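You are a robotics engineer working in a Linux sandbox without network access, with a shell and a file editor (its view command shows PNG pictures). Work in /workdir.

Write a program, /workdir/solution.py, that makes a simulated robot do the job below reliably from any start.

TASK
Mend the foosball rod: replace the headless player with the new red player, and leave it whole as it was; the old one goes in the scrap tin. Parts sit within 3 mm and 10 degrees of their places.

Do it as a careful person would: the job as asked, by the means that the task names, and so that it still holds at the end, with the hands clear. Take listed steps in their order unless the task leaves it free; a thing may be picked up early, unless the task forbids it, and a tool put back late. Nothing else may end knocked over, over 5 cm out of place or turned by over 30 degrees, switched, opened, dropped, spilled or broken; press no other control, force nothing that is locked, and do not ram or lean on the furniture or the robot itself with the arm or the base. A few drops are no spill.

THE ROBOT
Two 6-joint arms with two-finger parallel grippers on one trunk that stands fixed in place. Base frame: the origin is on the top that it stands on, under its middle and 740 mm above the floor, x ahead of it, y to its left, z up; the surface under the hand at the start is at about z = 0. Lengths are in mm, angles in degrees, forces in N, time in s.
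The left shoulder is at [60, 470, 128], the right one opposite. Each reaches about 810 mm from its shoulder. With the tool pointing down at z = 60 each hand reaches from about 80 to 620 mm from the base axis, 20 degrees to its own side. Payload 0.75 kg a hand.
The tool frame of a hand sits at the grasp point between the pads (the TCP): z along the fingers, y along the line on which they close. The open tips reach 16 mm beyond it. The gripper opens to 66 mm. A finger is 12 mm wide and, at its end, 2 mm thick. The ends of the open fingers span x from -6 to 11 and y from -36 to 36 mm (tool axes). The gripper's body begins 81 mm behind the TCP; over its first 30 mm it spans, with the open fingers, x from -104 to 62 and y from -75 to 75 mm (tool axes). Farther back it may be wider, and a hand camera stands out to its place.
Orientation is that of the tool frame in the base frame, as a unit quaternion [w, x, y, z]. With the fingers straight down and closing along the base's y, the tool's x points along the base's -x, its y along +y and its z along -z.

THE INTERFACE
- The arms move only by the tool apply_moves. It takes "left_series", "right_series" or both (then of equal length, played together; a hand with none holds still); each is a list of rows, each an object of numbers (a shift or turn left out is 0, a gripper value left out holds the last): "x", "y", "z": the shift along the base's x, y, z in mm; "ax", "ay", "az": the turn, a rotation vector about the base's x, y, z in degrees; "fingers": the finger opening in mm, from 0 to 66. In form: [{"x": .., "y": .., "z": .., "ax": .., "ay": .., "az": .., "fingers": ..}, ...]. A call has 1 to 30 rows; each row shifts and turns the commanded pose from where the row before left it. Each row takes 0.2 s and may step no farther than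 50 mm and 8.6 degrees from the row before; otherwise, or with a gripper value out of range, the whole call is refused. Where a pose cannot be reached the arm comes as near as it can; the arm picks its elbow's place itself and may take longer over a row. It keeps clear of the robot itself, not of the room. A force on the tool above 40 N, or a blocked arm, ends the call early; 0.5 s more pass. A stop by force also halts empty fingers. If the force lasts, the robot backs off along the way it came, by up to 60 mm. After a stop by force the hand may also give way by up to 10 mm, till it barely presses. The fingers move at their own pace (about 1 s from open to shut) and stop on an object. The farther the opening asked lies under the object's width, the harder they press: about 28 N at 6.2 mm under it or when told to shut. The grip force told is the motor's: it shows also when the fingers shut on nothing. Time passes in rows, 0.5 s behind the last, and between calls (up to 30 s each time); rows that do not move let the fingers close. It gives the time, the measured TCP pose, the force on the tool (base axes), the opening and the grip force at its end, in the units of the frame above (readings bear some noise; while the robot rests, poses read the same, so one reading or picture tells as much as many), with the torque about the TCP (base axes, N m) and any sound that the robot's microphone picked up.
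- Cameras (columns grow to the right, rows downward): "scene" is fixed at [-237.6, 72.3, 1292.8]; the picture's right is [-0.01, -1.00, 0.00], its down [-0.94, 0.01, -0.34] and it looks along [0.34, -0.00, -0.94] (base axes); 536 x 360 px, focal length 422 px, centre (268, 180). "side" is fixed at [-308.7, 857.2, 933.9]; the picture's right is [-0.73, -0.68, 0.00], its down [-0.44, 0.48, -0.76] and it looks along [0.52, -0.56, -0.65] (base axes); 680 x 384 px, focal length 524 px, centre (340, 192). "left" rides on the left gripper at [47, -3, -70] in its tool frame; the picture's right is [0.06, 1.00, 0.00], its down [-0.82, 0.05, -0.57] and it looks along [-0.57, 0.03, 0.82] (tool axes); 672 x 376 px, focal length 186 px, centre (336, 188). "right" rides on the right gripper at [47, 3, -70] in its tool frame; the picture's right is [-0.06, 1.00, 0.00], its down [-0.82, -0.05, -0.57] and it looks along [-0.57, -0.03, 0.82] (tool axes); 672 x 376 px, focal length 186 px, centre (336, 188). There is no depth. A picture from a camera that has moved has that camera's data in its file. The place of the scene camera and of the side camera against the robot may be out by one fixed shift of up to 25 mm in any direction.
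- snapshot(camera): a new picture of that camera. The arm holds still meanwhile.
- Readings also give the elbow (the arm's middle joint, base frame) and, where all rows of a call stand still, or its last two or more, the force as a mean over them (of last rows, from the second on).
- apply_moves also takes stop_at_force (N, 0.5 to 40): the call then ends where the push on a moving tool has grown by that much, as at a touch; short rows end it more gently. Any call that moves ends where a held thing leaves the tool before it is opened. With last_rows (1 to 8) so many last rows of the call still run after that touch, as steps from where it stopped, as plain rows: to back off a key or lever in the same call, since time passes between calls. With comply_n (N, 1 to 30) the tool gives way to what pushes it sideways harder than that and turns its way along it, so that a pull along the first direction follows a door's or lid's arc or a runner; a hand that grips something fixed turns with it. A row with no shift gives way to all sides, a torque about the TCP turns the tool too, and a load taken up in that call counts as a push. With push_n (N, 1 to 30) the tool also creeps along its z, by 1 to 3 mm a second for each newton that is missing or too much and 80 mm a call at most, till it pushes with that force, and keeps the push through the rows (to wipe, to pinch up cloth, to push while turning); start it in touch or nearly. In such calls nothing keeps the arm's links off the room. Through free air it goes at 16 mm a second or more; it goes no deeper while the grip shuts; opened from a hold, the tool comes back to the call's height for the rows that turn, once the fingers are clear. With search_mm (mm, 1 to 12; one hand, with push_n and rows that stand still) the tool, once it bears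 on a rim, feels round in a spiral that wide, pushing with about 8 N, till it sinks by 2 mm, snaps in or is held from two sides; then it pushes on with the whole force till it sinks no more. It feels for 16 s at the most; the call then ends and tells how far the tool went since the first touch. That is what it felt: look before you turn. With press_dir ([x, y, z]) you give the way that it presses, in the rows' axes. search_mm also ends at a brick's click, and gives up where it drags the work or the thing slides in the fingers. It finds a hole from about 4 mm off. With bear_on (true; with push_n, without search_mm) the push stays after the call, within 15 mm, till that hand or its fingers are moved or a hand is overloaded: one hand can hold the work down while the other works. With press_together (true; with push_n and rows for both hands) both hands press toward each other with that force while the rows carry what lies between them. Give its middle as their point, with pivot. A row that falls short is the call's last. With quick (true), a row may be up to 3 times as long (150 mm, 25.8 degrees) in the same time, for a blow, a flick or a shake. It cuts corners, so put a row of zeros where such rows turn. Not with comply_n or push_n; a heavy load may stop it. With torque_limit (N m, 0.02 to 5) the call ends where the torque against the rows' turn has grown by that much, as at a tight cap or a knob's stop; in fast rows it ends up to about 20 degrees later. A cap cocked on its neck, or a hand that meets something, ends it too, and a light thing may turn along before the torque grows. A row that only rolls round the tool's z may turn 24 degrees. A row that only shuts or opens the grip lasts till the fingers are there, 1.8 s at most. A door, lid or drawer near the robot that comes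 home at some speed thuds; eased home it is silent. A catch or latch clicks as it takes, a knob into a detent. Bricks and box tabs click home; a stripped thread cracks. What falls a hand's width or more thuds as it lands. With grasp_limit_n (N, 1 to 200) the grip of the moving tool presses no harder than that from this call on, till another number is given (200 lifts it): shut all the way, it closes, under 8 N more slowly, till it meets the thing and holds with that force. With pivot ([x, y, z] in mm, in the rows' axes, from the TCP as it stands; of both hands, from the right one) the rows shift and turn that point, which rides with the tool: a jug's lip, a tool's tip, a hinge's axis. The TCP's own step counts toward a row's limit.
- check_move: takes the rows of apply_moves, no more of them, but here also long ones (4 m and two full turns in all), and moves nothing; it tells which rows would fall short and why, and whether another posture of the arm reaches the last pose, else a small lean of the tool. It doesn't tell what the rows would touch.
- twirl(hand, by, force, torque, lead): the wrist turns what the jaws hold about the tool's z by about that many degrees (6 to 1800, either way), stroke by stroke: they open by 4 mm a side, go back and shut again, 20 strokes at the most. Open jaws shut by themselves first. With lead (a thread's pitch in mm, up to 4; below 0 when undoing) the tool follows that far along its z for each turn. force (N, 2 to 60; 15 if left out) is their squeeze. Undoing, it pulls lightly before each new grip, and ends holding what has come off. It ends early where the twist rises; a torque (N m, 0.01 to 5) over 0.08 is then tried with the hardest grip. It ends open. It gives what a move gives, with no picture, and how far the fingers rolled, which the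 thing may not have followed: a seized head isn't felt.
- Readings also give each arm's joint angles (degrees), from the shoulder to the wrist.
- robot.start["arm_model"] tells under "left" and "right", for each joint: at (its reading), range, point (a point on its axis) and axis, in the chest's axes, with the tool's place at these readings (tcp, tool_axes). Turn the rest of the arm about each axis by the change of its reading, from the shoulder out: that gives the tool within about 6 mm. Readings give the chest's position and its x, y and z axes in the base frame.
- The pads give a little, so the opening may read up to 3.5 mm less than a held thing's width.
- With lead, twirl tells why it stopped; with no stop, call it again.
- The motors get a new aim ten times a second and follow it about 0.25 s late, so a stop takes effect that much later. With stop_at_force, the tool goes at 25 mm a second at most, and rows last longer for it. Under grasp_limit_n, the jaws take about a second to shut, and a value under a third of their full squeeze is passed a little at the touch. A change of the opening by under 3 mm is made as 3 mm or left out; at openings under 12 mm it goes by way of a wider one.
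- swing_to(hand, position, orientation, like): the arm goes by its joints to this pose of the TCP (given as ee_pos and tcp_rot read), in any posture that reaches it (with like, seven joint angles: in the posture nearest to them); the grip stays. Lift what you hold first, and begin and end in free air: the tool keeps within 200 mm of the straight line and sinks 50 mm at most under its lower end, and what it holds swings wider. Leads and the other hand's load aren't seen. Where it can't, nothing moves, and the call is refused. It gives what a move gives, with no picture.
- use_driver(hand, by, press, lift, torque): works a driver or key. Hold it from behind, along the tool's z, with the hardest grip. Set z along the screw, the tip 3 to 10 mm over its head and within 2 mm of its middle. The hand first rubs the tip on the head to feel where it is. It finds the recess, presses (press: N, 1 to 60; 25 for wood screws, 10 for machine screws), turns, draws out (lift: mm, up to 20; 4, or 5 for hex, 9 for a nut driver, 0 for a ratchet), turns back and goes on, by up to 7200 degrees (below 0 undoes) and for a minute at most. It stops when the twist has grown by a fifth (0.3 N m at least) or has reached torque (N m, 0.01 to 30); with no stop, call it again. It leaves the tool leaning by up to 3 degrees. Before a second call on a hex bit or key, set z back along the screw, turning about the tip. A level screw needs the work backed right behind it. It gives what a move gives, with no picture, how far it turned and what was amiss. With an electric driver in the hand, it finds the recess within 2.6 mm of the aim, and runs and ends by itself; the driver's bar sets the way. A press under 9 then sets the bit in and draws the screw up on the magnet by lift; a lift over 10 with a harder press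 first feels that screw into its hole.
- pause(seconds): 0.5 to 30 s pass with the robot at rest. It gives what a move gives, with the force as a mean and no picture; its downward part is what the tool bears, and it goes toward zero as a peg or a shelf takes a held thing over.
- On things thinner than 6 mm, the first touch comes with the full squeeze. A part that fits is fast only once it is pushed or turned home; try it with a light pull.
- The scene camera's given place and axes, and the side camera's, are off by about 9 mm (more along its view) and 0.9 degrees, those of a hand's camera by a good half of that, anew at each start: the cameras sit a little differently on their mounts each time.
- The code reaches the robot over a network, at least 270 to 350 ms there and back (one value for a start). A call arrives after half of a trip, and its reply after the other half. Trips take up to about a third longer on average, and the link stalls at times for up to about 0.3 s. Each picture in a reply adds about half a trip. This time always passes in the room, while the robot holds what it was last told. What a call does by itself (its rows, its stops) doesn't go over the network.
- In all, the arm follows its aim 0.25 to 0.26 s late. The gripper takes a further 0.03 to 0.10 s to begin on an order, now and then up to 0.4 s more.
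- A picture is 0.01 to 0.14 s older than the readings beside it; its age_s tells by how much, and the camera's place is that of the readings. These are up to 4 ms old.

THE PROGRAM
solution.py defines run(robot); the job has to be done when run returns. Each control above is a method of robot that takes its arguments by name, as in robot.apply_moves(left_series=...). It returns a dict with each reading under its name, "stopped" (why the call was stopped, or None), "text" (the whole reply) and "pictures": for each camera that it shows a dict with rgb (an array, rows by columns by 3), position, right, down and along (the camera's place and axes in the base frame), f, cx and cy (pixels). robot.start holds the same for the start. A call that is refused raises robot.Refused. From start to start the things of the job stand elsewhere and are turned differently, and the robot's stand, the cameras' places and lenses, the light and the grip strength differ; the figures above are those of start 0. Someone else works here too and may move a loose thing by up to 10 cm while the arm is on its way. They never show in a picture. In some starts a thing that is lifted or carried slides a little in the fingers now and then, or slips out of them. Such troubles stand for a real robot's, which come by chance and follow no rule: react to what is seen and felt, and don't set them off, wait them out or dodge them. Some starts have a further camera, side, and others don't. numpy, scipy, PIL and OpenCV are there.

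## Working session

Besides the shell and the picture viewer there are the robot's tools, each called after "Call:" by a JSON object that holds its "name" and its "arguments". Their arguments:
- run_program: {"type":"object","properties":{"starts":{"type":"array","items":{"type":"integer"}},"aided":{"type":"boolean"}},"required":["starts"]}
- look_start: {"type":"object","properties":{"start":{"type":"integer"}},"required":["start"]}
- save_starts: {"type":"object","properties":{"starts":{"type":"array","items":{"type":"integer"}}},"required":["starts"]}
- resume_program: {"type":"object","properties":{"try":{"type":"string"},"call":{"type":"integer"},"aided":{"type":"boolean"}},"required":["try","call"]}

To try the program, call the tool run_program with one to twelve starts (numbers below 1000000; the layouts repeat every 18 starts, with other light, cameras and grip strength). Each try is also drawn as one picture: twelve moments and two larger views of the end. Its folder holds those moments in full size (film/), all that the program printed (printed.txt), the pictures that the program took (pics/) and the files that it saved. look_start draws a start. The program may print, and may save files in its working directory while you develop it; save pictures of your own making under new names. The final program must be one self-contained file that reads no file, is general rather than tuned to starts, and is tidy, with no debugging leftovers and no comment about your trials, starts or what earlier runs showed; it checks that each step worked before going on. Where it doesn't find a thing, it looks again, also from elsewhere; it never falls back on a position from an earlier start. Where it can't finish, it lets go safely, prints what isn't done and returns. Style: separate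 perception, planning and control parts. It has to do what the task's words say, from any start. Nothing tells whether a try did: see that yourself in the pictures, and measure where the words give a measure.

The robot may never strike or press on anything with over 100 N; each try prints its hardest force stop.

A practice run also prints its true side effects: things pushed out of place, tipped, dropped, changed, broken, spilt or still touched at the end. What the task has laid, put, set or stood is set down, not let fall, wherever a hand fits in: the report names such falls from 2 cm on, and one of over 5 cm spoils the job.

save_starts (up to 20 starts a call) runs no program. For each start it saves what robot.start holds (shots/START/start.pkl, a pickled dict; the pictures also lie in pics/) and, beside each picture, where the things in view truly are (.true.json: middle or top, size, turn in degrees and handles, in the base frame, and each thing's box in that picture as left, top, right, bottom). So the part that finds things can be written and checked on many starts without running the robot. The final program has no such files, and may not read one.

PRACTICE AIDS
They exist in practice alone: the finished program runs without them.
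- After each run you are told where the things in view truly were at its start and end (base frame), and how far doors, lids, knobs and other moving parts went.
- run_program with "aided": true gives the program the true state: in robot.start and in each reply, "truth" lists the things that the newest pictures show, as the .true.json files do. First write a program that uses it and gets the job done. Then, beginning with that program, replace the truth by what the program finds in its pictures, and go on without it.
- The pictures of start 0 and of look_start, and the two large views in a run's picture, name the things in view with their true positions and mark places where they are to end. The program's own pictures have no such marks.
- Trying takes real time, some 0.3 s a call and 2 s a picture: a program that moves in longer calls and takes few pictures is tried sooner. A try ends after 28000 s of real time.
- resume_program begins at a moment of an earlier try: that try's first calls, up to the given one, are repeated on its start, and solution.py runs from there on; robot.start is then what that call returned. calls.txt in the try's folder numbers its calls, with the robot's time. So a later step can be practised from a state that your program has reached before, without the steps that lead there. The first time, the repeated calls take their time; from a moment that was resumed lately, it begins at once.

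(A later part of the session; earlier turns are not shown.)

Call:
{"name": "run_program", "arguments": {"starts": [1000,1003,1004,1006,1007,1011,1013,1014,1015,1016], "aided": true}}

```text
start 1000: the program ran to its end; ended at 708 s after 296 calls; force stops 0; side effects: none; picture: runs/027_start1000/film.png
truly, at the start (base frame, mm): rubber buffer middle [140.0, 100.0, 69.0], turned -90.0 degrees; red player middle [140.0, 112.0, 90.0], turned -90.0 degrees; white spacer middle [140.0, 100.0, 117.0], turned -90.0 degrees; red player middle [260.0, 50.0, 14.0], turned 36.0 degrees; white spacer middle [140.0, 100.0, 171.0], turned -90.0 degrees; red player middle [140.0, 112.0, 197.0], turned -90.0 degrees; rubber buffer middle [140.0, 101.0, 219.0], turned -90.0 degrees; yellow end cap middle [140.0, 100.0, 238.0], turned -90.0 degrees; headless player middle [140.0, 122.0, 144.0], turned -90.0 degrees; foot scrap top [190.0, -170.0, 4.0], turned -90.0 degrees; stripped foosball game middle [550.0, -320.0, 50.0], turned -94.0 degrees; foosball rod leaflet middle [468.0, 518.0, 133.0], turned -110.0 degrees; yellow dip pot middle [50.0, -300.0, 19.0], turned -83.0 degrees
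truly, at the end (base frame, mm): rubber buffer middle [140.0, 100.0, 69.0], turned -90.0 degrees; red player middle [140.0, 112.0, 90.0], turned -90.0 degrees; white spacer middle [140.0, 100.0, 117.0], turned -90.0 degrees; red player middle [190.0, -159.0, 18.0], turned 82.0 degrees; white spacer middle [215.0, 249.0, 13.0], turned -94.0 degrees; red player middle [50.0, 180.0, 14.0], turned -150.0 degrees; rubber buffer middle [314.0, 227.0, 7.0], turned -90.0 degrees; yellow end cap middle [239.0, 150.0, 11.0], turned -30.0 degrees; headless player middle [346.0, 155.0, 9.0], turned -79.0 degrees; foot scrap top [190.0, -170.0, 4.0], turned -90.0 degrees; foosball rod leaflet middle [468.0, 518.0, 133.0], turned -110.0 degrees; stripped foosball game middle [550.0, -320.0, 50.0], turned -94.0 degrees; yellow dip pot middle [50.0, -300.0, 19.0], turned -83.0 degrees
DROP headless player [229.  97. 314.]
Trying again to put the headless player in the tin, as DROPPED.
Trying again to put the headless player in the tin, as the fingers have missed it.
Trying again to put the new player on, as it is not where it was.
Trying again to put the new player on, as the fingers have missed it.
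Trying again to put the new player on, as the fingers have missed it.
Trying again to put the new player on, as it is not where it was.
Trying again to put the new player on, as the fingers have missed it.
Trying again to put the new player on, as the fingers have missed it.
Trying again to put the new player on, as the fingers have missed it.
Trying again to put the new player on, as the fingers have missed it.
Trying again to put the new player on, as it is not where it was.
Trying again to put the new player on, as it is not where it was.
Trying again to put the new player on, as the fingers have missed it.
Trying again to put the new player on, as the fingers have missed it.
Trying again to put the new player on, as the fingers have missed it.
Stopped, as the tries to put the new player on keep failing. Not done: put the new player on; put the upper spacer on; put the top player on; put the upper buffer on; put the end cap on; press the cap home; check the rod.
robot time 707.6 calls 296 cpu 211

start 1003: the program ran to its end; ended at 1902 s after 1139 calls; force stops 0; side effects: none; picture: runs/027_start1003/film.png
truly, at the start (base frame, mm): red player middle [240.0, 212.0, 90.0], turned -90.0 degrees; white spacer middle [240.0, 200.0, 117.0], turned -90.0 degrees; red player middle [50.0, 291.0, 14.0], turned -69.0 degrees; white spacer middle [240.0, 200.0, 171.0], turned -90.0 degrees; red player middle [240.0, 212.0, 197.0], turned -90.0 degrees; rubber buffer middle [240.0, 201.0, 219.0], turned -90.0 degrees; yellow end cap middle [240.0, 200.0, 238.0], turned -90.0 degrees; headless player middle [240.0, 222.0, 144.0], turned -90.0 degrees; foot scrap top [290.0, -70.0, 4.0], turned -90.0 degrees; yellow dip pot middle [150.0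, -200.0, 19.0], turned -83.0 degrees
truly, at the end (base frame, mm): rubber buffer middle [240.0, 200.0, 69.0], turned -90.0 degrees; red player middle [240.0, 212.0, 90.0], turned -90.0 degrees; white spacer middle [240.0, 200.0, 117.0], turned -90.0 degrees; red player middle [239.0, 212.0, 144.0], turned -89.0 degrees; white spacer middle [240.0, 200.0, 171.0], turned -67.0 degrees; red player middle [240.0, 212.0, 197.0], turned -90.0 degrees; rubber buffer middle [241.0, 200.0, 219.0], turned -87.0 degrees; yellow end cap middle [365.0, 274.0, 11.0], turned -158.0 degrees; headless player middle [289.0, -72.0, 18.0], turned -90.0 degrees; foot scrap top [290.0, -70.0, 4.0], turned -90.0 degrees; foosball rod leaflet middle [574.0, 556.0, 133.0], turned -86.0 degrees; yellow dip pot middle [150.0, -200.0, 19.0], turned -83.0 degrees
DROP end cap [250. 217. 292.]
Trying again to take the end cap off, as DROPPED.
Trying again to take the upper buffer off, as the arm stopped: stopped in row 5 (left hand): the held thing left the tool; the commanded pose is now the measured one.
DROP top player [140. 125.  88.]
Trying again to take the top player off, as DROPPED.
DROP upper spacer [141. 173. 257.]
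Trying again to take the upper spacer off, as DROPPED.
Trying again to take the upper spacer off, as it has slid in the fingers.
Trying again to put the end cap on, as it does not go on the rod.
Trying again to put the end cap on, as it does not go on the rod.
Trying again to put the end cap on, as it does not go on the rod.
Trying again to put the end cap on, as it does not go on the rod.
Trying again to put the end cap on, as it does not go on the rod.
Trying again to put the end cap on, as it does not go on the rod.
Trying again to put the end cap on, as it does not go on the rod.
Trying again to put the end cap on, as it does not go on the rod.
Trying again to put the end cap on, as it does not go on the rod.
Trying again to put the end cap on, as it does not go on the rod.
Trying again to put the end cap on, as it does not go on the rod.
Trying again to put the end cap on, as it does not go on the rod.
Trying again to put the end cap on, as it does not go on the rod.
Trying again to put the end cap on, as it does not go on the rod.
Stopped, as the tries to put the end cap on keep failing. Not done: put the end cap on; press the cap home; check the rod.
robot time 1901.6 calls 1139 cpu 225

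start 1004: the program ran to its end; ended at 749 s after 355 calls; force stops 0; side effects: foot broken was dropped, not set down; picture: runs/027_start1004/film.png
truly, at the start (base frame, mm): rubber buffer middle [240.0, 200.0, 69.0], turned -90.0 degrees; red player middle [240.0, 212.0, 90.0], turned -90.0 degrees; white spacer middle [240.0, 200.0, 117.0], turned -90.0 degrees; red player middle [411.0, 429.0, 14.0], turned -76.0 degrees; white spacer middle [240.0, 200.0, 171.0], turned -90.0 degrees; red player middle [240.0, 212.0, 197.0], turned -90.0 degrees; rubber buffer middle [240.0, 201.0, 219.0], turned -90.0 degrees; yellow end cap middle [240.0, 200.0, 238.0], turned -90.0 degrees; headless player middle [240.0, 222.0, 144.0], turned -90.0 degrees; foot scrap top [290.0, -70.0, 4.0], turned -90.0 degrees; yellow dip pot middle [150.0, -200.0, 19.0], turned -83.0 degrees
truly, at the end (base frame, mm): rubber buffer middle [240.0, 200.0, 69.0], turned -90.0 degrees; red player middle [240.0, 212.0, 90.0], turned -90.0 degrees; white spacer middle [240.0, 200.0, 117.0], turned -90.0 degrees; red player middle [240.0, 212.0, 197.0], turned -89.0 degrees; white spacer middle [240.0, 200.0, 171.0], turned -103.0 degrees; red player middle [240.0, 212.0, 144.0], turned -90.0 degrees; rubber buffer middle [240.0, 200.0, 219.0], turned 23.0 degrees; yellow end cap middle [240.0, 200.0, 238.0], turned -85.0 degrees; headless player middle [292.0, -68.0, 13.0], turned 10.0 degrees; foot scrap top [290.0, -70.0, 4.0], turned -90.0 degrees; foosball rod leaflet middle [591.0, 529.0, 133.0], turned -82.0 degrees; yellow dip pot middle [150.0, -200.0, 19.0], turned -83.0 degrees
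DROP upper buffer [140. 138. 204.]
Trying again to take the upper buffer off, as DROPPED.
DROP top player [305. 242. 246.]
Trying again to take the top player off, as DROPPED.
DROP headless player [287. -80.  94.]
Trying again to put the headless player in the tin, as DROPPED.
Trying again to put the new player on, as it is not where it was.
robot time 748.9 calls 355 cpu 176

start 1006: the program ran to its end; ended at 1076 s after 350 calls; force stops 0; side effects: foot broken was dropped, not set down; picture: runs/027_start1006/film.png
truly, at the start (base frame, mm): rubber buffer middle [190.0, 150.0, 69.0], turned -90.0 degrees; red player middle [190.0, 162.0, 90.0], turned -90.0 degrees; white spacer middle [190.0, 150.0, 117.0], turned -90.0 degrees; red player middle [243.0, 29.0, 14.0], turned 78.0 degrees; white spacer middle [190.0, 150.0, 171.0], turned -90.0 degrees; red player middle [190.0, 162.0, 197.0], turned -90.0 degrees; rubber buffer middle [190.0, 151.0, 219.0], turned -90.0 degrees; yellow end cap middle [190.0, 150.0, 238.0], turned -90.0 degrees; headless player middle [190.0, 172.0, 144.0], turned -90.0 degrees; foot scrap top [240.0, -120.0, 4.0], turned -90.0 degrees; yellow dip pot middle [100.0, -250.0, 19.0], turned -83.0 degrees
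truly, at the end (base frame, mm): rubber buffer middle [190.0, 150.0, 69.0], turned -90.0 degrees; red player middle [190.0, 162.0, 90.0], turned -90.0 degrees; white spacer middle [190.0, 149.0, 117.0], turned -89.0 degrees; red player middle [243.0, 29.0, 14.0], turned 78.0 degrees; white spacer middle [267.0, 275.0, 13.0], turned -97.0 degrees; red player middle [67.0, 186.0, 14.0], turned -90.0 degrees; rubber buffer middle [291.0, 174.0, 7.0], turned -30.0 degrees; yellow end cap middle [341.0, 251.0, 11.0], turned 79.0 degrees; headless player middle [242.0, -119.0, 13.0], turned -179.0 degrees; foot scrap top [240.0, -120.0, 4.0], turned -90.0 degrees; foosball rod leaflet middle [589.0, 623.0, 133.0], turned -77.0 degrees; yellow dip pot middle [100.0, -250.0, 19.0], turned -83.0 degrees
DROP end cap [257. 190. 264.]
Trying again to take the end cap off, as DROPPED.
Trying again to take the end cap off, as it is not where it was.
DROP headless player [ 236. -138.   90.]
Trying again to put the headless player in the tin, as DROPPED.
DROP headless player [ 238. -137.   90.]
Trying again to put the headless player in the tin, as DROPPED.
Trying again to put the new player on, as it is not where it was.
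Trying again to put the new player on, as it is not where it was.
Trying again to put the new player on, as it is not where it was.
Trying again to put the new player on, as it is not where it was.
Trying again to put the new player on, as it is not where it was.
Trying again to put the new player on, as it is not where it was.
Trying again to put the new player on, as it is not where it was.
Trying again to put the new player on, as it is not where it was.
Trying again to put the new player on, as it is not where it was.
Trying again to put the new player on, as it is not where it was.
Trying again to put the new player on, as it is not where it was.
Trying again to put the new player on, as it is not where it was.
Trying again to put the new player on, as it is not where it was.
Trying again to put the new player on, as it is not where it was.
Stopped, as the tries to put the new player on keep failing. Not done: put the new player on; put the upper spacer on; put the top player on; put the upper buffer on; put the end cap on; press the cap home; check the rod.
robot time 1075.6 calls 350 cpu 476

start 1007: the program ran to its end; ended at 558 s after 215 calls; force stops 0; side effects: foot spacer1 on the floor; picture: runs/027_start1007/film.png
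truly, at the start (base frame, mm): rubber buffer middle [240.0, 200.0, 69.0], turned -90.0 degrees; red player middle [240.0, 212.0, 90.0], turned -90.0 degrees; white spacer middle [240.0, 200.0, 117.0], turned -90.0 degrees; red player middle [215.0, 297.0, 14.0], turned -25.0 degrees; white spacer middle [240.0, 200.0, 171.0], turned -90.0 degrees; red player middle [240.0, 212.0, 197.0], turned -90.0 degrees; rubber buffer middle [240.0, 201.0, 219.0], turned -90.0 degrees; yellow end cap middle [240.0, 200.0, 238.0], turned -90.0 degrees; headless player middle [240.0, 222.0, 144.0], turned -90.0 degrees; foot scrap top [290.0, -70.0, 4.0], turned -90.0 degrees; yellow dip pot middle [150.0, -200.0, 19.0], turned -83.0 degrees
truly, at the end (base frame, mm): rubber buffer middle [240.0, 200.0, 69.0], turned -90.0 degrees; red player middle [240.0, 212.0, 90.0], turned -90.0 degrees; white spacer middle [240.0, 200.0, 117.0], turned -90.0 degrees; red player middle [215.0, 297.0, 14.0], turned -25.0 degrees; red player middle [388.0, 365.0, 14.0], turned -90.0 degrees; rubber buffer middle [141.0, 122.0, 7.0], turned -105.0 degrees; yellow end cap middle [339.0, 250.0, 11.0], turned -29.0 degrees; headless player middle [240.0, 222.0, 144.0], turned -90.0 degrees; foot scrap top [290.0, -70.0, 4.0], turned -90.0 degrees; foosball rod leaflet middle [615.0, 533.0, 133.0], turned -107.0 degrees; yellow dip pot middle [150.0, -200.0, 19.0], turned -83.0 degrees
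DROP upper buffer [154. 137. 153.]
Trying again to take the upper buffer off, as DROPPED.
DROP upper spacer [183. 218. 258.]
Trying again to take the upper spacer off, as DROPPED.
Stopped, as the upper spacer is not to be found within reach. Not done: take the upper spacer off; put the headless player in the tin; put the new player on; put the upper spacer on; put the top player on; put the upper buffer on; put the end cap on; press the cap home; check the rod.
robot time 557.3 calls 215 cpu 172

start 1011: the program ran to its end; ended at 1555 s after 582 calls; force stops 0; side effects: none; picture: runs/027_start1011/film.png
truly, at the start (base frame, mm): rubber buffer middle [140.0, 100.0, 69.0], turned -90.0 degrees; red player middle [140.0, 112.0, 90.0], turned -90.0 degrees; white spacer middle [140.0, 100.0, 117.0], turned -90.0 degrees; red player middle [260.0, 76.0, 14.0], turned -51.0 degrees; white spacer middle [140.0, 100.0, 171.0], turned -90.0 degrees; red player middle [140.0, 112.0, 197.0], turned -90.0 degrees; rubber buffer middle [140.0, 101.0, 219.0], turned -90.0 degrees; yellow end cap middle [140.0, 100.0, 238.0], turned -90.0 degrees; headless player middle [140.0, 122.0, 144.0], turned -90.0 degrees; foot scrap top [190.0, -170.0, 4.0], turned -90.0 degrees; stripped foosball game middle [550.0, -320.0, 50.0], turned -94.0 degrees; yellow dip pot middle [50.0, -300.0, 19.0], turned -83.0 degrees
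truly, at the end (base frame, mm): rubber buffer middle [140.0, 100.0, 69.0], turned -90.0 degrees; red player middle [140.0, 112.0, 90.0], turned -90.0 degrees; white spacer middle [140.0, 100.0, 117.0], turned -90.0 degrees; red player middle [260.0, 76.0, 14.0], turned -51.0 degrees; white spacer middle [507.0, -83.0, 8.0], turned 26.0 degrees; red player middle [339.0, 264.0, 14.0], turned -89.0 degrees; rubber buffer middle [40.0, 197.0, 7.0], turned -90.0 degrees; yellow end cap middle [264.0, 177.0, 11.0], turned -90.0 degrees; headless player middle [139.0, 121.0, 143.0], turned -89.0 degrees; foot scrap top [190.0, -170.0, 4.0], turned -90.0 degrees; foosball rod leaflet middle [601.0, 509.0, 133.0], turned -94.0 degrees; stripped foosball game middle [550.0, -320.0, 50.0], turned -94.0 degrees; yellow dip pot middle [50.0, -300.0, 19.0], turned -83.0 degrees; scrap tin middle [190.0, -170.0, 14.0], turned -90.0 degrees
DROP upper spacer [186. 164. 300.]
Trying again to take the upper spacer off, as DROPPED.
Trying again to take the upper spacer off, as the arm stopped: it gets no farther.
Trying again to take the upper spacer off, as the arm stopped: it gets no farther.
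Trying again to take the upper spacer off, as no hand has room to take what looks like it.
Trying again to take the upper spacer off, as the arm stopped: it gets no farther.
Trying again to take the upper spacer off, as it is not where it was.
Trying again to take the upper spacer off, as it is not where it was.
Trying again to take the upper spacer off, as it is not where it was.
Trying again to take the upper spacer off, as it is not where it was.
Trying again to take the upper spacer off, as it is not where it was.
Trying again to take the upper spacer off, as it is not where it was.
Stopped, as the upper spacer is not to be found within reach. Not done: take the upper spacer off; put the headless player in the tin; put the new player on; put the upper spacer on; put the top player on; put the upper buffer on; put the end cap on; press the cap home; check the rod.
robot time 1555.2 calls 582 cpu 398

start 1013: the program ran to its end; ended at 400 s after 120 calls; force stops 0; side effects: none; picture: runs/027_start1013/film.png
truly, at the start (base frame, mm): rubber buffer middle [240.0, 100.0, 69.0], turned -90.0 degrees; red player middle [240.0, 112.0, 90.0], turned -90.0 degrees; white spacer middle [240.0, 100.0, 117.0], turned -90.0 degrees; red player middle [276.0, 203.0, 14.0], turned 30.0 degrees; white spacer middle [240.0, 100.0, 171.0], turned -90.0 degrees; red player middle [240.0, 112.0, 197.0], turned -90.0 degrees; rubber buffer middle [240.0, 101.0, 219.0], turned -90.0 degrees; yellow end cap middle [240.0, 100.0, 238.0], turned -90.0 degrees; headless player middle [240.0, 122.0, 144.0], turned -90.0 degrees; foot scrap top [290.0, -170.0, 4.0], turned -90.0 degrees; foosball rod leaflet middle [589.0, 520.0, 133.0], turned -110.0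 degrees; yellow dip pot middle [150.0, -300.0, 19.0], turned -83.0 degrees; scrap tin middle [290.0, -170.0, 14.0], turned -90.0 degrees
truly, at the end (base frame, mm): rubber buffer middle [240.0, 100.0, 69.0], turned -90.0 degrees; red player middle [240.0, 112.0, 90.0], turned -90.0 degrees; white spacer middle [240.0, 100.0, 117.0], turned -90.0 degrees; red player middle [276.0, 203.0, 14.0], turned 30.0 degrees; white spacer middle [240.0, 101.0, 171.0], turned -90.0 degrees; red player middle [327.0, 220.0, 45.0], turned -113.0 degrees; rubber buffer middle [341.0, 122.0, 7.0], turned -32.0 degrees; yellow end cap middle [141.0, 123.0, 11.0], turned -149.0 degrees; headless player middle [240.0, 122.0, 143.0], turned -90.0 degrees; foot scrap top [290.0, -170.0, 4.0], turned -90.0 degrees; yellow dip pot middle [150.0, -300.0, 19.0], turned -83.0 degrees; foosball rod leaflet middle [589.0, 520.0, 133.0], turned -110.0 degrees; scrap tin middle [290.0, -170.0, 14.0], turned -90.0 degrees
DROP top player [353. 223. 156.]
Trying again to take the top player off, as DROPPED.
Stopped, as the top player is not to be found within reach. Not done: take the top player off; take the upper spacer off; put the headless player in the tin; put the new player on; put the upper spacer on; put the top player on; put the upper buffer on; put the end cap on; press the cap home; check the rod.
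robot time 399.7 calls 120 cpu 188

start 1014: the program ran to its end; ended at 866 s after 420 calls; force stops 0; side effects: none; picture: runs/027_start1014/film.png
truly, at the start (base frame, mm): red player middle [240.0, 212.0, 90.0], turned -90.0 degrees; white spacer middle [240.0, 200.0, 117.0], turned -90.0 degrees; red player middle [222.0, 316.0, 14.0], turned 38.0 degrees; white spacer middle [240.0, 200.0, 171.0], turned -90.0 degrees; red player middle [240.0, 212.0, 197.0], turned -90.0 degrees; rubber buffer middle [240.0, 201.0, 219.0], turned -90.0 degrees; yellow end cap middle [240.0, 200.0, 238.0], turned -90.0 degrees; headless player middle [240.0, 222.0, 144.0], turned -90.0 degrees; foot scrap top [290.0, -70.0, 4.0], turned -90.0 degrees; yellow dip pot middle [150.0, -200.0, 19.0], turned -83.0 degrees
truly, at the end (base frame, mm): rubber buffer middle [240.0, 200.0, 69.0], turned -90.0 degrees; red player middle [240.0, 212.0, 90.0], turned -90.0 degrees; white spacer middle [240.0, 200.0, 117.0], turned -90.0 degrees; red player middle [240.0, 212.0, 144.0], turned -90.0 degrees; white spacer middle [240.0, 201.0, 171.0], turned -87.0 degrees; red player middle [240.0, 212.0, 197.0], turned -90.0 degrees; rubber buffer middle [240.0, 201.0, 219.0], turned -86.0 degrees; yellow end cap middle [240.0, 200.0, 238.0], turned -48.0 degrees; headless player middle [284.0, -70.0, 13.0], turned -93.0 degrees; foot scrap top [284.0, -73.0, 4.0], turned -93.0 degrees; yellow dip pot middle [150.0, -200.0, 19.0], turned -83.0 degrees
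DROP headless player [274. 109. 224.]
Trying again to put the headless player in the tin, as DROPPED.
DROP top player [312. 244. 270.]
Trying again to put the top player on, as DROPPED.
DROP top player [374. 398.  87.]
Trying again to put the top player on, as DROPPED.
Trying again to put the end cap on, as it is not where it was.
robot time 866.2 calls 420 cpu 216

start 1015: the program ran to its end; ended at 818 s after 386 calls; force stops 0; side effects: none; picture: runs/027_start1015/film.png
truly, at the start (base frame, mm): rubber buffer middle [240.0, 200.0, 69.0], turned -90.0 degrees; red player middle [240.0, 212.0, 90.0], turned -90.0 degrees; white spacer middle [240.0, 200.0, 117.0], turned -90.0 degrees; red player middle [477.0, 293.0, 14.0], turned 1.0 degrees; white spacer middle [240.0, 200.0, 171.0], turned -90.0 degrees; red player middle [240.0, 212.0, 197.0], turned -90.0 degrees; rubber buffer middle [240.0, 201.0, 219.0], turned -90.0 degrees; yellow end cap middle [240.0, 200.0, 238.0], turned -90.0 degrees; headless player middle [240.0, 222.0, 144.0], turned -90.0 degrees; foot scrap top [290.0, -70.0, 4.0], turned -90.0 degrees; yellow dip pot middle [150.0, -200.0, 19.0], turned -83.0 degrees
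truly, at the end (base frame, mm): rubber buffer middle [240.0, 200.0, 69.0], turned -90.0 degrees; red player middle [240.0, 212.0, 90.0], turned -90.0 degrees; white spacer middle [240.0, 200.0, 117.0], turned -90.0 degrees; red player middle [240.0, 212.0, 144.0], turned -90.0 degrees; white spacer middle [240.0, 200.0, 171.0], turned -24.0 degrees; red player middle [240.0, 212.0, 197.0], turned -90.0 degrees; rubber buffer middle [241.0, 200.0, 219.0], turned -90.0 degrees; yellow end cap middle [240.0, 200.0, 238.0], turned -66.0 degrees; headless player middle [289.0, -71.0, 18.0], turned -90.0 degrees; foot scrap top [290.0, -70.0, 4.0], turned -90.0 degrees; yellow dip pot middle [150.0, -200.0, 19.0], turned -83.0 degrees
DROP end cap [343. 241.  94.]
Trying again to take the end cap off, as DROPPED.
DROP upper spacer [121. 217. 101.]
Trying again to take the upper spacer off, as DROPPED.
DROP top player [334. 263. 208.]
Trying again to put the top player on, as DROPPED.
robot time 817.6 calls 386 cpu 161

start 1016: the program ran to its end; ended at 895 s after 425 calls; force stops 0; side effects: none; picture: runs/027_start1016/film.png
truly, at the start (base frame, mm): rubber buffer middle [240.0, 200.0, 69.0], turned -90.0 degrees; red player middle [240.0, 212.0, 90.0], turned -90.0 degrees; white spacer middle [240.0, 200.0, 117.0], turned -90.0 degrees; red player middle [153.0, 335.0, 14.0], turned 173.0 degrees; white spacer middle [240.0, 200.0, 171.0], turned -90.0 degrees; red player middle [240.0, 212.0, 197.0], turned -90.0 degrees; rubber buffer middle [240.0, 201.0, 219.0], turned -90.0 degrees; yellow end cap middle [240.0, 200.0, 238.0], turned -90.0 degrees; headless player middle [240.0, 222.0, 144.0], turned -90.0 degrees; foot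 scrap top [290.0, -70.0, 4.0], turned -90.0 degrees; yellow dip pot middle [150.0, -200.0, 19.0], turned -83.0 degrees
truly, at the end (base frame, mm): rubber buffer middle [240.0, 200.0, 69.0], turned -90.0 degrees; red player middle [240.0, 212.0, 90.0], turned -90.0 degrees; white spacer middle [240.0, 200.0, 117.0], turned -90.0 degrees; red player middle [240.0, 212.0, 144.0], turned -89.0 degrees; white spacer middle [241.0, 200.0, 171.0], turned -90.0 degrees; red player middle [240.0, 212.0, 197.0], turned -90.0 degrees; rubber buffer middle [240.0, 201.0, 219.0], turned -88.0 degrees; yellow end cap middle [240.0, 200.0, 238.0], turned -91.0 degrees; headless player middle [291.0, -71.0, 18.0], turned -92.0 degrees; foot scrap top [290.0, -70.0, 4.0], turned -90.0 degrees; foosball rod leaflet middle [607.0, 610.0, 133.0], turned -96.0 degrees; yellow dip pot middle [150.0, -200.0, 19.0], turned -83.0 degrees
DROP new player [176. 329.  88.]
Trying again to put the new player on, as DROPPED.
DROP new player [143. 200. 178.]
Trying again to put the new player on, as DROPPED.
DROP new player [178. 225. 338.]
Trying again to put the new player on, as DROPPED.
robot time 894.8 calls 425 cpu 208
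```

```bash
cd /workdir; for s in 1000 1004; do echo "#### $s"; grep -E "====|!|see_anywhere|hints" runs/027_start$s/trace.txt | awk '/DROP (headless|top)/{f=1} f' | grep -vE "travel!|park!|recover|thread>|fit>" | head -32 | cut -c1-175; done
```

```text
#### 1000
[ 90  227.7 c   74] ==== DROP headless player [229.   97.2 314.4]
[ 92  231.4 c   74] find> ==== left headless player None [231.6 103.2 282.2] yaw -128.1 tilt 1.1
[ 94  234.5 c   82] see_anywhere< True [275.9  36.7  -0.2] yaw 1.7 tilt 0.0 q 0.58 sc 0.69 body 0.74 shown 1.00
[ 95  247.0 c   82] find_stand> ==== right
[105  269.4 c   84] examine> ==== right headless player loose [275.9  36.7  -0.2] yaw 1.7 tilt 0.0
[109  276.8 c   95] see_anywhere< True [275.7  36.2  -0.7] yaw 0.9 tilt 0.0 q 0.34 sc 0.71 body 0.72 shown 0.63
[109  276.8 c   96] take> ==== right headless player loose [275.7  36.2  -0.7] yaw 0.9 tilt 0.0 grip [223.7  35.3  27.3] y-19 l0 r0 gap 46
[116  302.6 c   97] take! Setback the fingers have missed it
[119  308.4 c   97] take> ==== right headless player loose [276.4  35.6  -0.6] yaw 0.8 tilt 0.0 grip [224.4  34.9  27.4] y-19 l0 r0 gap 46
[128  319.3 c   98] scrap> ==== right headless player hand [273.3  14.1   0.3] yaw -20.6 tilt 0.1
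[144  350.9 c  102] take> ==== left new player loose [269.7  57.1  -0.5] yaw 36.1 tilt 0.0 grip [269.7  57.1  28.5] y36 l0 r0 gap 41
[146  356.3 c  103] take! Setback it is not where it was
[148  359.9 c  103] find> ==== left new player None [269.7  57.1  -0.5] yaw 36.1 tilt 0.0
[150  364.0 c  109] see_anywhere< True [293.1  79.5   8.6] yaw -149.9 tilt 90.0 q 0.49 sc 0.68 body 0.76 shown 1.00
[150  364.0 c  109] examine> ==== left new player loose [293.1  79.5   8.6] yaw -149.9 tilt 90.0
[154  377.1 c  120] see_anywhere< True [294.4  80.5   8. ] yaw -150.3 tilt 90.0 q 0.24 sc 0.59 body 0.68 shown 1.00
[154  377.1 c  120] take> ==== left new player loose [294.4  80.5   8. ] yaw -150.3 tilt 90.0 grip [266.4  83.5  19.7] y30 l0 r-12 gap 28
[161  399.0 c  121] take! Setback the fingers have missed it
[164  404.4 c  122] take> ==== left new player loose [295.5  81.1   7.7] yaw -149.9 tilt 90.0 grip [270.   79.6  19.4] y30 l-0 r12 gap 28
[171  414.9 c  123] take! Setback the fingers have missed it
[174  420.4 c  123] take> ==== left new player loose [303.   80.8   7.8] yaw -143.5 tilt 90.0 grip [274.9  80.5  19.5] y37 l-0 r-12 gap 28
[176  422.8 c  123] take! Setback it is not where it was
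[178  426.3 c  123] find> ==== left new player None [303.   80.8   7.8] yaw -143.5 tilt 90.0
[180  430.5 c  127] see_anywhere< True [311.2 141.2   9.2] yaw -59.4 tilt 90.0 q 0.45 sc 0.74 body 0.82 shown 1.00
[180  430.5 c  127] examine> ==== left new player loose [311.2 141.2   9.2] yaw -59.4 tilt 90.0
[184  440.8 c  136] see_anywhere< True [311.7 141.1   9. ] yaw -59.6 tilt 90.0 q 0.63 sc 0.72 body 0.72 shown 0.25
[184  440.8 c  136] take> ==== left new player loose [311.7 141.1   9. ] yaw -59.6 tilt 90.0 grip [309.  113.1  20.8] y-60 l0 r12 gap 28
[191  461.5 c  137] take! Setback the fingers have missed it
[194  466.9 c  137] take> ==== left new player loose [311.3 141.8  10. ] yaw -59.2 tilt 90.0 grip [313.1 116.3  21.8] y-59 l-0 r-12 gap 28
[202  478.4 c  138] take! Setback the fingers have missed it
[205  483.8 c  138] take> ==== left new player loose [311.9 141.5  10.1] yaw -60.4 tilt 90.0 grip [299.7 134.6  22.1] y-60 l0 r0 gap 50
[215  496.9 c  139] park> ==== left new player hand [311.7 139.7  63.5] yaw -60.4 tilt 89.6
#### 1004
[ 81  213.2 c   76] ==== DROP top player [305.2 241.5 246.5]
[ 83  216.5 c   76] find> ==== left top player None [322.7 249.8 216.8] yaw -88.7 tilt 0.5
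[ 85  219.2 c   81] see_anywhere< True [447.8 455.3  -0.3] yaw -24.0 tilt 0.0 q 0.71 sc 0.78 body 0.79 shown 0.74
[ 85  219.2 c   81] examine> ==== left top player loose [447.8 455.3  -0.3] yaw -24.0 tilt 0.0
[ 89  232.9 c   92] see_anywhere< True [446.6 453.4  -0.4] yaw -23.4 tilt 0.0 q 0.49 sc 0.79 body 0.80 shown 0.84
[ 89  232.9 c   93] take> ==== left top player loose [446.6 453.4  -0.4] yaw -23.4 tilt 0.0 grip [395.8 474.3  28.2] y-3 l15 r-0 gap 45
[ 97  256.3 c   94] park> ==== left top player hand [451.4 473.9  -0.5] yaw -3.5 tilt 0.2
[108  275.0 c   96] take> ==== left upper spacer rod [256.1 210.5 158. ] yaw -88.7 tilt 0.0 grip [256.1 210.5 182. ] y-89 l0 r0 gap 40
[114  286.4 c   97] park> ==== left upper spacer hand [256.  211.4 158.7] yaw -88.6 tilt 0.4
[125  308.9 c  100] take> ==== left headless player rod [256.1 210.5 130. ] yaw -88.7 tilt 0.0 grip [256.1 210.5 165.5] y-89 l0 r0 gap 41
[131  321.9 c  102] park> ==== left headless player hand [256.7 210.4 130.2] yaw -88.3 tilt 0.2
[143  347.8 c  104] find_stand> ==== right
[151  364.2 c  105] take> ==== right headless player loose [204.9  34.   -0.4] yaw -58.4 tilt 0.0 grip [204.9  34.   27.6] y122 l0 r0 gap 41
[159  375.0 c  106] scrap> ==== right headless player hand [202.4  29.1  -0.2] yaw -58.8 tilt 0.4
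[166  387.0 c  107] ==== DROP headless player [286.7 -79.7  94.4]
[166  387.0 c  107] scrap! Setback DROPPED
[168  390.4 c  107] find> ==== right headless player None [315.2 -80.9  64.9] yaw -92.9 tilt 0.4
[170  392.7 c  119] see_anywhere< True [350.3 -41.3  12.7] yaw -16.7 tilt 90.0 q 0.69 sc 0.73 body 0.82 shown 1.00
[170  392.7 c  119] examine> ==== right headless player loose [350.3 -41.3  12.7] yaw -16.7 tilt 90.0
[174  410.7 c  132] see_anywhere< True [349.2 -41.3  11.7] yaw -16.8 tilt 90.0 q 0.87 sc 0.40 body 0.55 shown 1.00
[174  410.7 c  132] take> ==== right headless player loose [349.2 -41.3  11.7] yaw -16.8 tilt 90.0 grip [340.  -55.   22.6] y3 l25 r-0 gap 60
[182  438.0 c  133] scrap> ==== right headless player hand [340.2 -41.2  12.6] yaw 2.1 tilt 89.7
[198  467.6 c  136] take> ==== left new player loose [423.8 429.5  -0.5] yaw -74.7 tilt 0.0 grip [423.8 429.5  28.5] y-75 l0 r0 gap 41
[200  470.9 c  136] take! Setback it is not where it was
[202  474.3 c  136] find> ==== left new player None [423.8 429.5  -0.5] yaw -74.7 tilt 0.0
[204  477.6 c  140] see_anywhere< True [484.3 353.9  -0.1] yaw -62.1 tilt 0.0 q 0.42 sc 0.68 body 0.69 shown 0.99
[204  477.6 c  140] examine> ==== left new player loose [484.3 353.9  -0.1] yaw -62.1 tilt 0.0
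[208  487.6 c  152] see_anywhere< True [483.7 354.6  -0.7] yaw -62.4 tilt 0.0 q 0.35 sc 0.65 body 0.70 shown 0.84
[208  487.6 c  152] take> ==== left new player loose [483.7 354.6  -0.7] yaw -62.4 tilt 0.0 grip [481.1 353.3  27.9] y-62 l0 r14 gap 48
[233  541.8 c  156] take> ==== left upper spacer loose [153.7 233.8   0.4] yaw -148.8 tilt 0.0 grip [153.7 233.8  24.4] y-149 l0 r0 gap 40
[258  586.5 c  161] take> ==== left top player loose [381.5 334.   -0.8] yaw -58.2 tilt 0.0 grip [381.5 334.   28.2] y-58 l0 r0 gap 41
[283  626.8 c  165] take> ==== left upper buffer loose [151.4 139.5  -0.9] yaw -28.5 tilt 0.0 grip [151.4 139.5  19.6] y-29 l0 r0 gap 47
```

```bash
cd /workdir; echo "#### 1006"; grep -vE "anchor|move<" runs/027_start1006/trace.txt | awk '/take> ==== left new player/{f=1} f' | head -24 | cut -c1-200; echo "#### 1003";  grep -E "====|!|see_anywhere|see_in_place|see_held" runs/027_start1003/trace.txt | awk '/DROP end cap/{f=1} f' | head -24 | cut -c1-200
```

```text
#### 1006
[215  495.3 c  142] take> ==== left new player loose [248.5  41.3  -0.9] yaw 78.4 tilt 0.0 grip [251.3  40.7  27.7] y78 l-0 r14 gap 48
[216  500.2 c  142] travel< goal [261.8  38.6  70.5] y78 l-0 r14 miss [-1.1 -0.2 -0.1] rot [ 1.  -0.4 -0.3] F [-9.3 17.4 -1.7] gap 48.0
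[217  500.2 c  143] see_in_place< False [248.5  41.3  -0.9] yaw 78.4 tilt 0.0 q 0.66 sc 0.73 body 0.75 shown 1.00
[217  500.2 c  143] take! Setback it is not where it was
[217  500.2 c  143] recover> ==== left
[219  503.7 c  143] fingers< 47.599773274904734 -> 48.0 at [260.9  37.7  70.9] F [-6.6 12.1  0.4]
[219  503.7 c  143] find> ==== left new player None [248.5  41.3  -0.9] yaw 78.4 tilt 0.0
[220  509.2 c  143] travel< goal [236.4  68.8 220. ] y-66 l0 r0 miss [ 1.2 -0.5  0.5] rot [-0.2 -0.3  0.1] F [ 3.4 -6.1 -3.1] gap 65.9
[221  509.2 c  143] see_in_place< False [ 68.9 175.7   0.4] yaw -90.2 tilt 0.0 q 0.00 sc 0.00 body 0.00 shown 0.00
[221  509.2 c  149] see_anywhere< True [248.5  41.6  -0.6] yaw 78.2 tilt 0.0 q 0.91 sc 0.84 body 0.84 shown 1.00
[221  509.2 c  149] examine> ==== left new player loose [248.5  41.6  -0.6] yaw 78.2 tilt 0.0
[222  517.4 c  149] travel< goal [236.4  69.  230. ] y-66 l0 r0 miss [-2.  -0.7 -0.5] rot [-0.5  0.3 -0.2] F [-7.  17.3 -9.4] gap 65.9
[224  521.1 c  149] travel< goal [218.6  39.6 130. ] y4 l0 r0 miss [-0.2 -0.9  0.7] rot [-0.  -0.8 -0.6] F [ 2.2 -3.4  6.2] gap 65.9
[225  521.1 c  149] see_in_place< False [ 68.9 175.7   0.4] yaw -90.2 tilt 0.0 q 0.00 sc 0.00 body 0.00 shown 0.00
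[225  521.1 c  150] see_in_place< False [ 68.9 175.7   0.4] yaw -90.2 tilt 0.0 q 0.00 sc 0.00 body 0.00 shown 0.00
[225  521.1 c  150] see_in_place< False [ 68.9 175.7   0.4] yaw -90.2 tilt 0.0 q 1.00 sc 0.68 body 0.68 shown 0.11
[225  521.1 c  169] see_anywhere< True [248.8  41.7  -1. ] yaw 78.3 tilt 0.0 q 0.28 sc 0.60 body 0.61 shown 1.00
[225  521.1 c  169] take> ==== left new player loose [248.8  41.7  -1. ] yaw 78.3 tilt 0.0 grip [251.7  41.1  27.6] y78 l-0 r14 gap 48
[226  544.8 c  169] travel< goal [262.1  38.9  70.5] y78 l-0 r14 miss [-2.2 -0.3  0.1] rot [ 1.  -0.  -0.5] F [-8.6 14.4 -1. ] gap 48.0
[227  544.8 c  169] see_in_place< False [248.8  41.7  -1. ] yaw 78.3 tilt 0.0 q 0.64 sc 0.74 body 0.75 shown 1.00
[227  544.8 c  169] take! Setback it is not where it was
[227  544.8 c  169] recover> ==== left
[229  548.4 c  169] fingers< 47.60053144773901 -> 48.0 at [260.3  38.2  70.7] F [-6.9 11.3 -0.9]
[229  548.4 c  169] find> ==== left new player None [248.8  41.7  -1. ] yaw 78.3 tilt 0.0
#### 1003
[ 26  102.1 c   56] ==== DROP end cap [250.  216.6 291.9]
[ 26  102.1 c   56] travel! Setback DROPPED
[ 26  102.1 c   56] park! Setback DROPPED
[ 26  102.1 c   56] recover> ==== left
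[ 28  106.0 c   56] find> ==== left end cap None [253.7 221.2 270.9] yaw -74.3 tilt 0.2
[ 30  107.5 c   59] see_anywhere< False [253.7 221.2 270.9] yaw -74.3 tilt 0.2 q 0.21 sc 0.24 body 0.27 shown 1.00
[ 32  113.9 c   62] see_anywhere< False [253.7 221.2 270.9] yaw -74.3 tilt 0.2 q 0.13 sc 0.25 body 0.29 shown 1.00
[ 34  120.1 c   66] see_anywhere< True [446.1 431.3  10.6] yaw 56.7 tilt 90.0 q 0.55 sc 0.76 body 0.90 shown 1.00
[ 34  120.1 c   66] examine> ==== left end cap loose [446.1 431.3  10.6] yaw 56.7 tilt 90.0
[ 38  131.5 c   70] see_anywhere< True [445.9 434.4  10.7] yaw -47.5 tilt 90.0 q 0.67 sc 0.80 body 0.95 shown 1.00
[ 38  131.5 c   70] take> ==== left end cap loose [445.9 434.4  10.7] yaw -47.5 tilt 90.0 grip [442.6 415.2  19.1] y80 l45 r0 gap 43
[ 40  140.5 c   71] see_in_place< True [444.6 430.9   9.3] yaw -47.7 tilt 90.0 q 0.87 sc 0.78 body 0.80 shown 1.00
[ 42  143.3 c   71] see_in_place< True [445.1 433.2   8.2] yaw -50.1 tilt 90.0 q 0.85 sc 0.68 body 0.72 shown 1.00
[ 44  146.2 c   71] see_in_place< False [445.1 433.2   8.2] yaw -50.1 tilt 90.0 q 0.77 sc 0.64 body 0.69 shown 1.00
[ 46  148.9 c   71] see_held< True in_hand [-10.1   0.1  20.4] slant 44.9 pose [444.6 434.1   8.2] yaw 134.7 tilt 89.8 q 0.67 sc 0.29 body 0.42 shown 1.00
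[ 46  148.9 c   71] park> ==== left end cap hand [444.6 434.1   8.2] yaw 134.7 tilt 89.8
[ 48  152.0 c   72] see_held< True in_hand [-10.1  -0.1  19.7] slant 45.6 pose [429.8 377.3  63.3] yaw 104.9 tilt 88.1 q 0.89 sc 0.43 body 0.57 shown 1.00
[ 50  164.3 c   77] see_held< True in_hand [-10.3   0.   19.4] slant 45.5 pose [390.6 268.8  53.8] yaw 90.6 tilt 1.4 q 0.94 sc 0.77 body 0.77 shown 1.00
[ 57  176.2 c   77] see_in_place< True [391.7 327.5  -0.3] yaw 90.3 tilt 0.0 q 0.80 sc 0.83 body 0.85 shown 1.00
[ 57  176.2 c   77] take> ==== left upper buffer rod [242.4 201.7 212. ] yaw -89.9 tilt 0.0 grip [242.4 201.7 232.5] y-90 l0 r0 gap 47
[ 63  187.3 c   79] see_held< True in_hand [-1.2 -0.1 21.4] slant 0.2 pose [242.8 202.6 212.4] yaw -90.2 tilt 0.2 q 0.97 sc 0.97 body 0.97 shown 0.79
[ 63  187.3 c   79] park> ==== left upper buffer hand [242.8 202.6 212.4] yaw -90.2 tilt 0.2
[ 64  190.2 c   79] move! Setback the arm stopped: stopped in row 5 (left hand): the held thing left the tool; the commanded pose is now the measured one
[ 64  190.2 c   79] park! Setback the arm stopped: stopped in row 5 (left hand): the held thing left the tool; the commanded pose is now the measured one
```

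```bash
cd /workdir; ls; ls dev; wc -l src/*.py; ls runs | tail -20
```

```text
dev
pics
runs
shots
show_truth.py
solution.py
src
src_old
src_v1
src_v2
src_v3
src_v4
src_v5
start0
b1007.pkl
base.py
build.sh
cal1.pkl
cal2.pkl
cal3.pkl
calib.py
dbg.py
e1.py
e2.py
e3.py
e4.py
e5.py
extra.py
fing.py
kin.py
load.py
mk_survey.py
mont.py
ov.py
pic.py
replay.py
shapes0.py
spies.py
sub.py
survey.pkl
t1.py
t10.py
t11.py
t12.py
t13.py
t14.py
t15.py
t16.py
t17.py
t18.py
t19.py
t2.py
t20.py
t21.py
t22.py
t23.py
t24.py
t25.py
t26.py
t27.py
t28.py
t28b.py
t29.py
t3.py
t30.py
t31.py
t32.py
t33.py
t34.py
t35.py
t36.py
t37.py
t38.py
t39.py
t4.py
t40.py
t41.py
t42.py
t43.py
t44.py
t45.py
t46.py
t47.py
t5.py
t6.py
t7.py
t8.py
t9.py
truth.py
vis.py
vis0.py
wrap.py
   186 src/a_geom.py
   187 src/b_shapes.py
   454 src/c_vision.py
   282 src/d_world.py
   335 src/e_plan.py
   209 src/f_control.py
   399 src/g_job.py
  2052 total
026_start1000
026_start1003
026_start1004
026_start1006
026_start1007
026_start1008
026_start1009
026_start1010
026_start1011
026_start1012
027_start1000
027_start1003
027_start1004
027_start1006
027_start1007
027_start1011
027_start1013
027_start1014
027_start1015
027_start1016
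```

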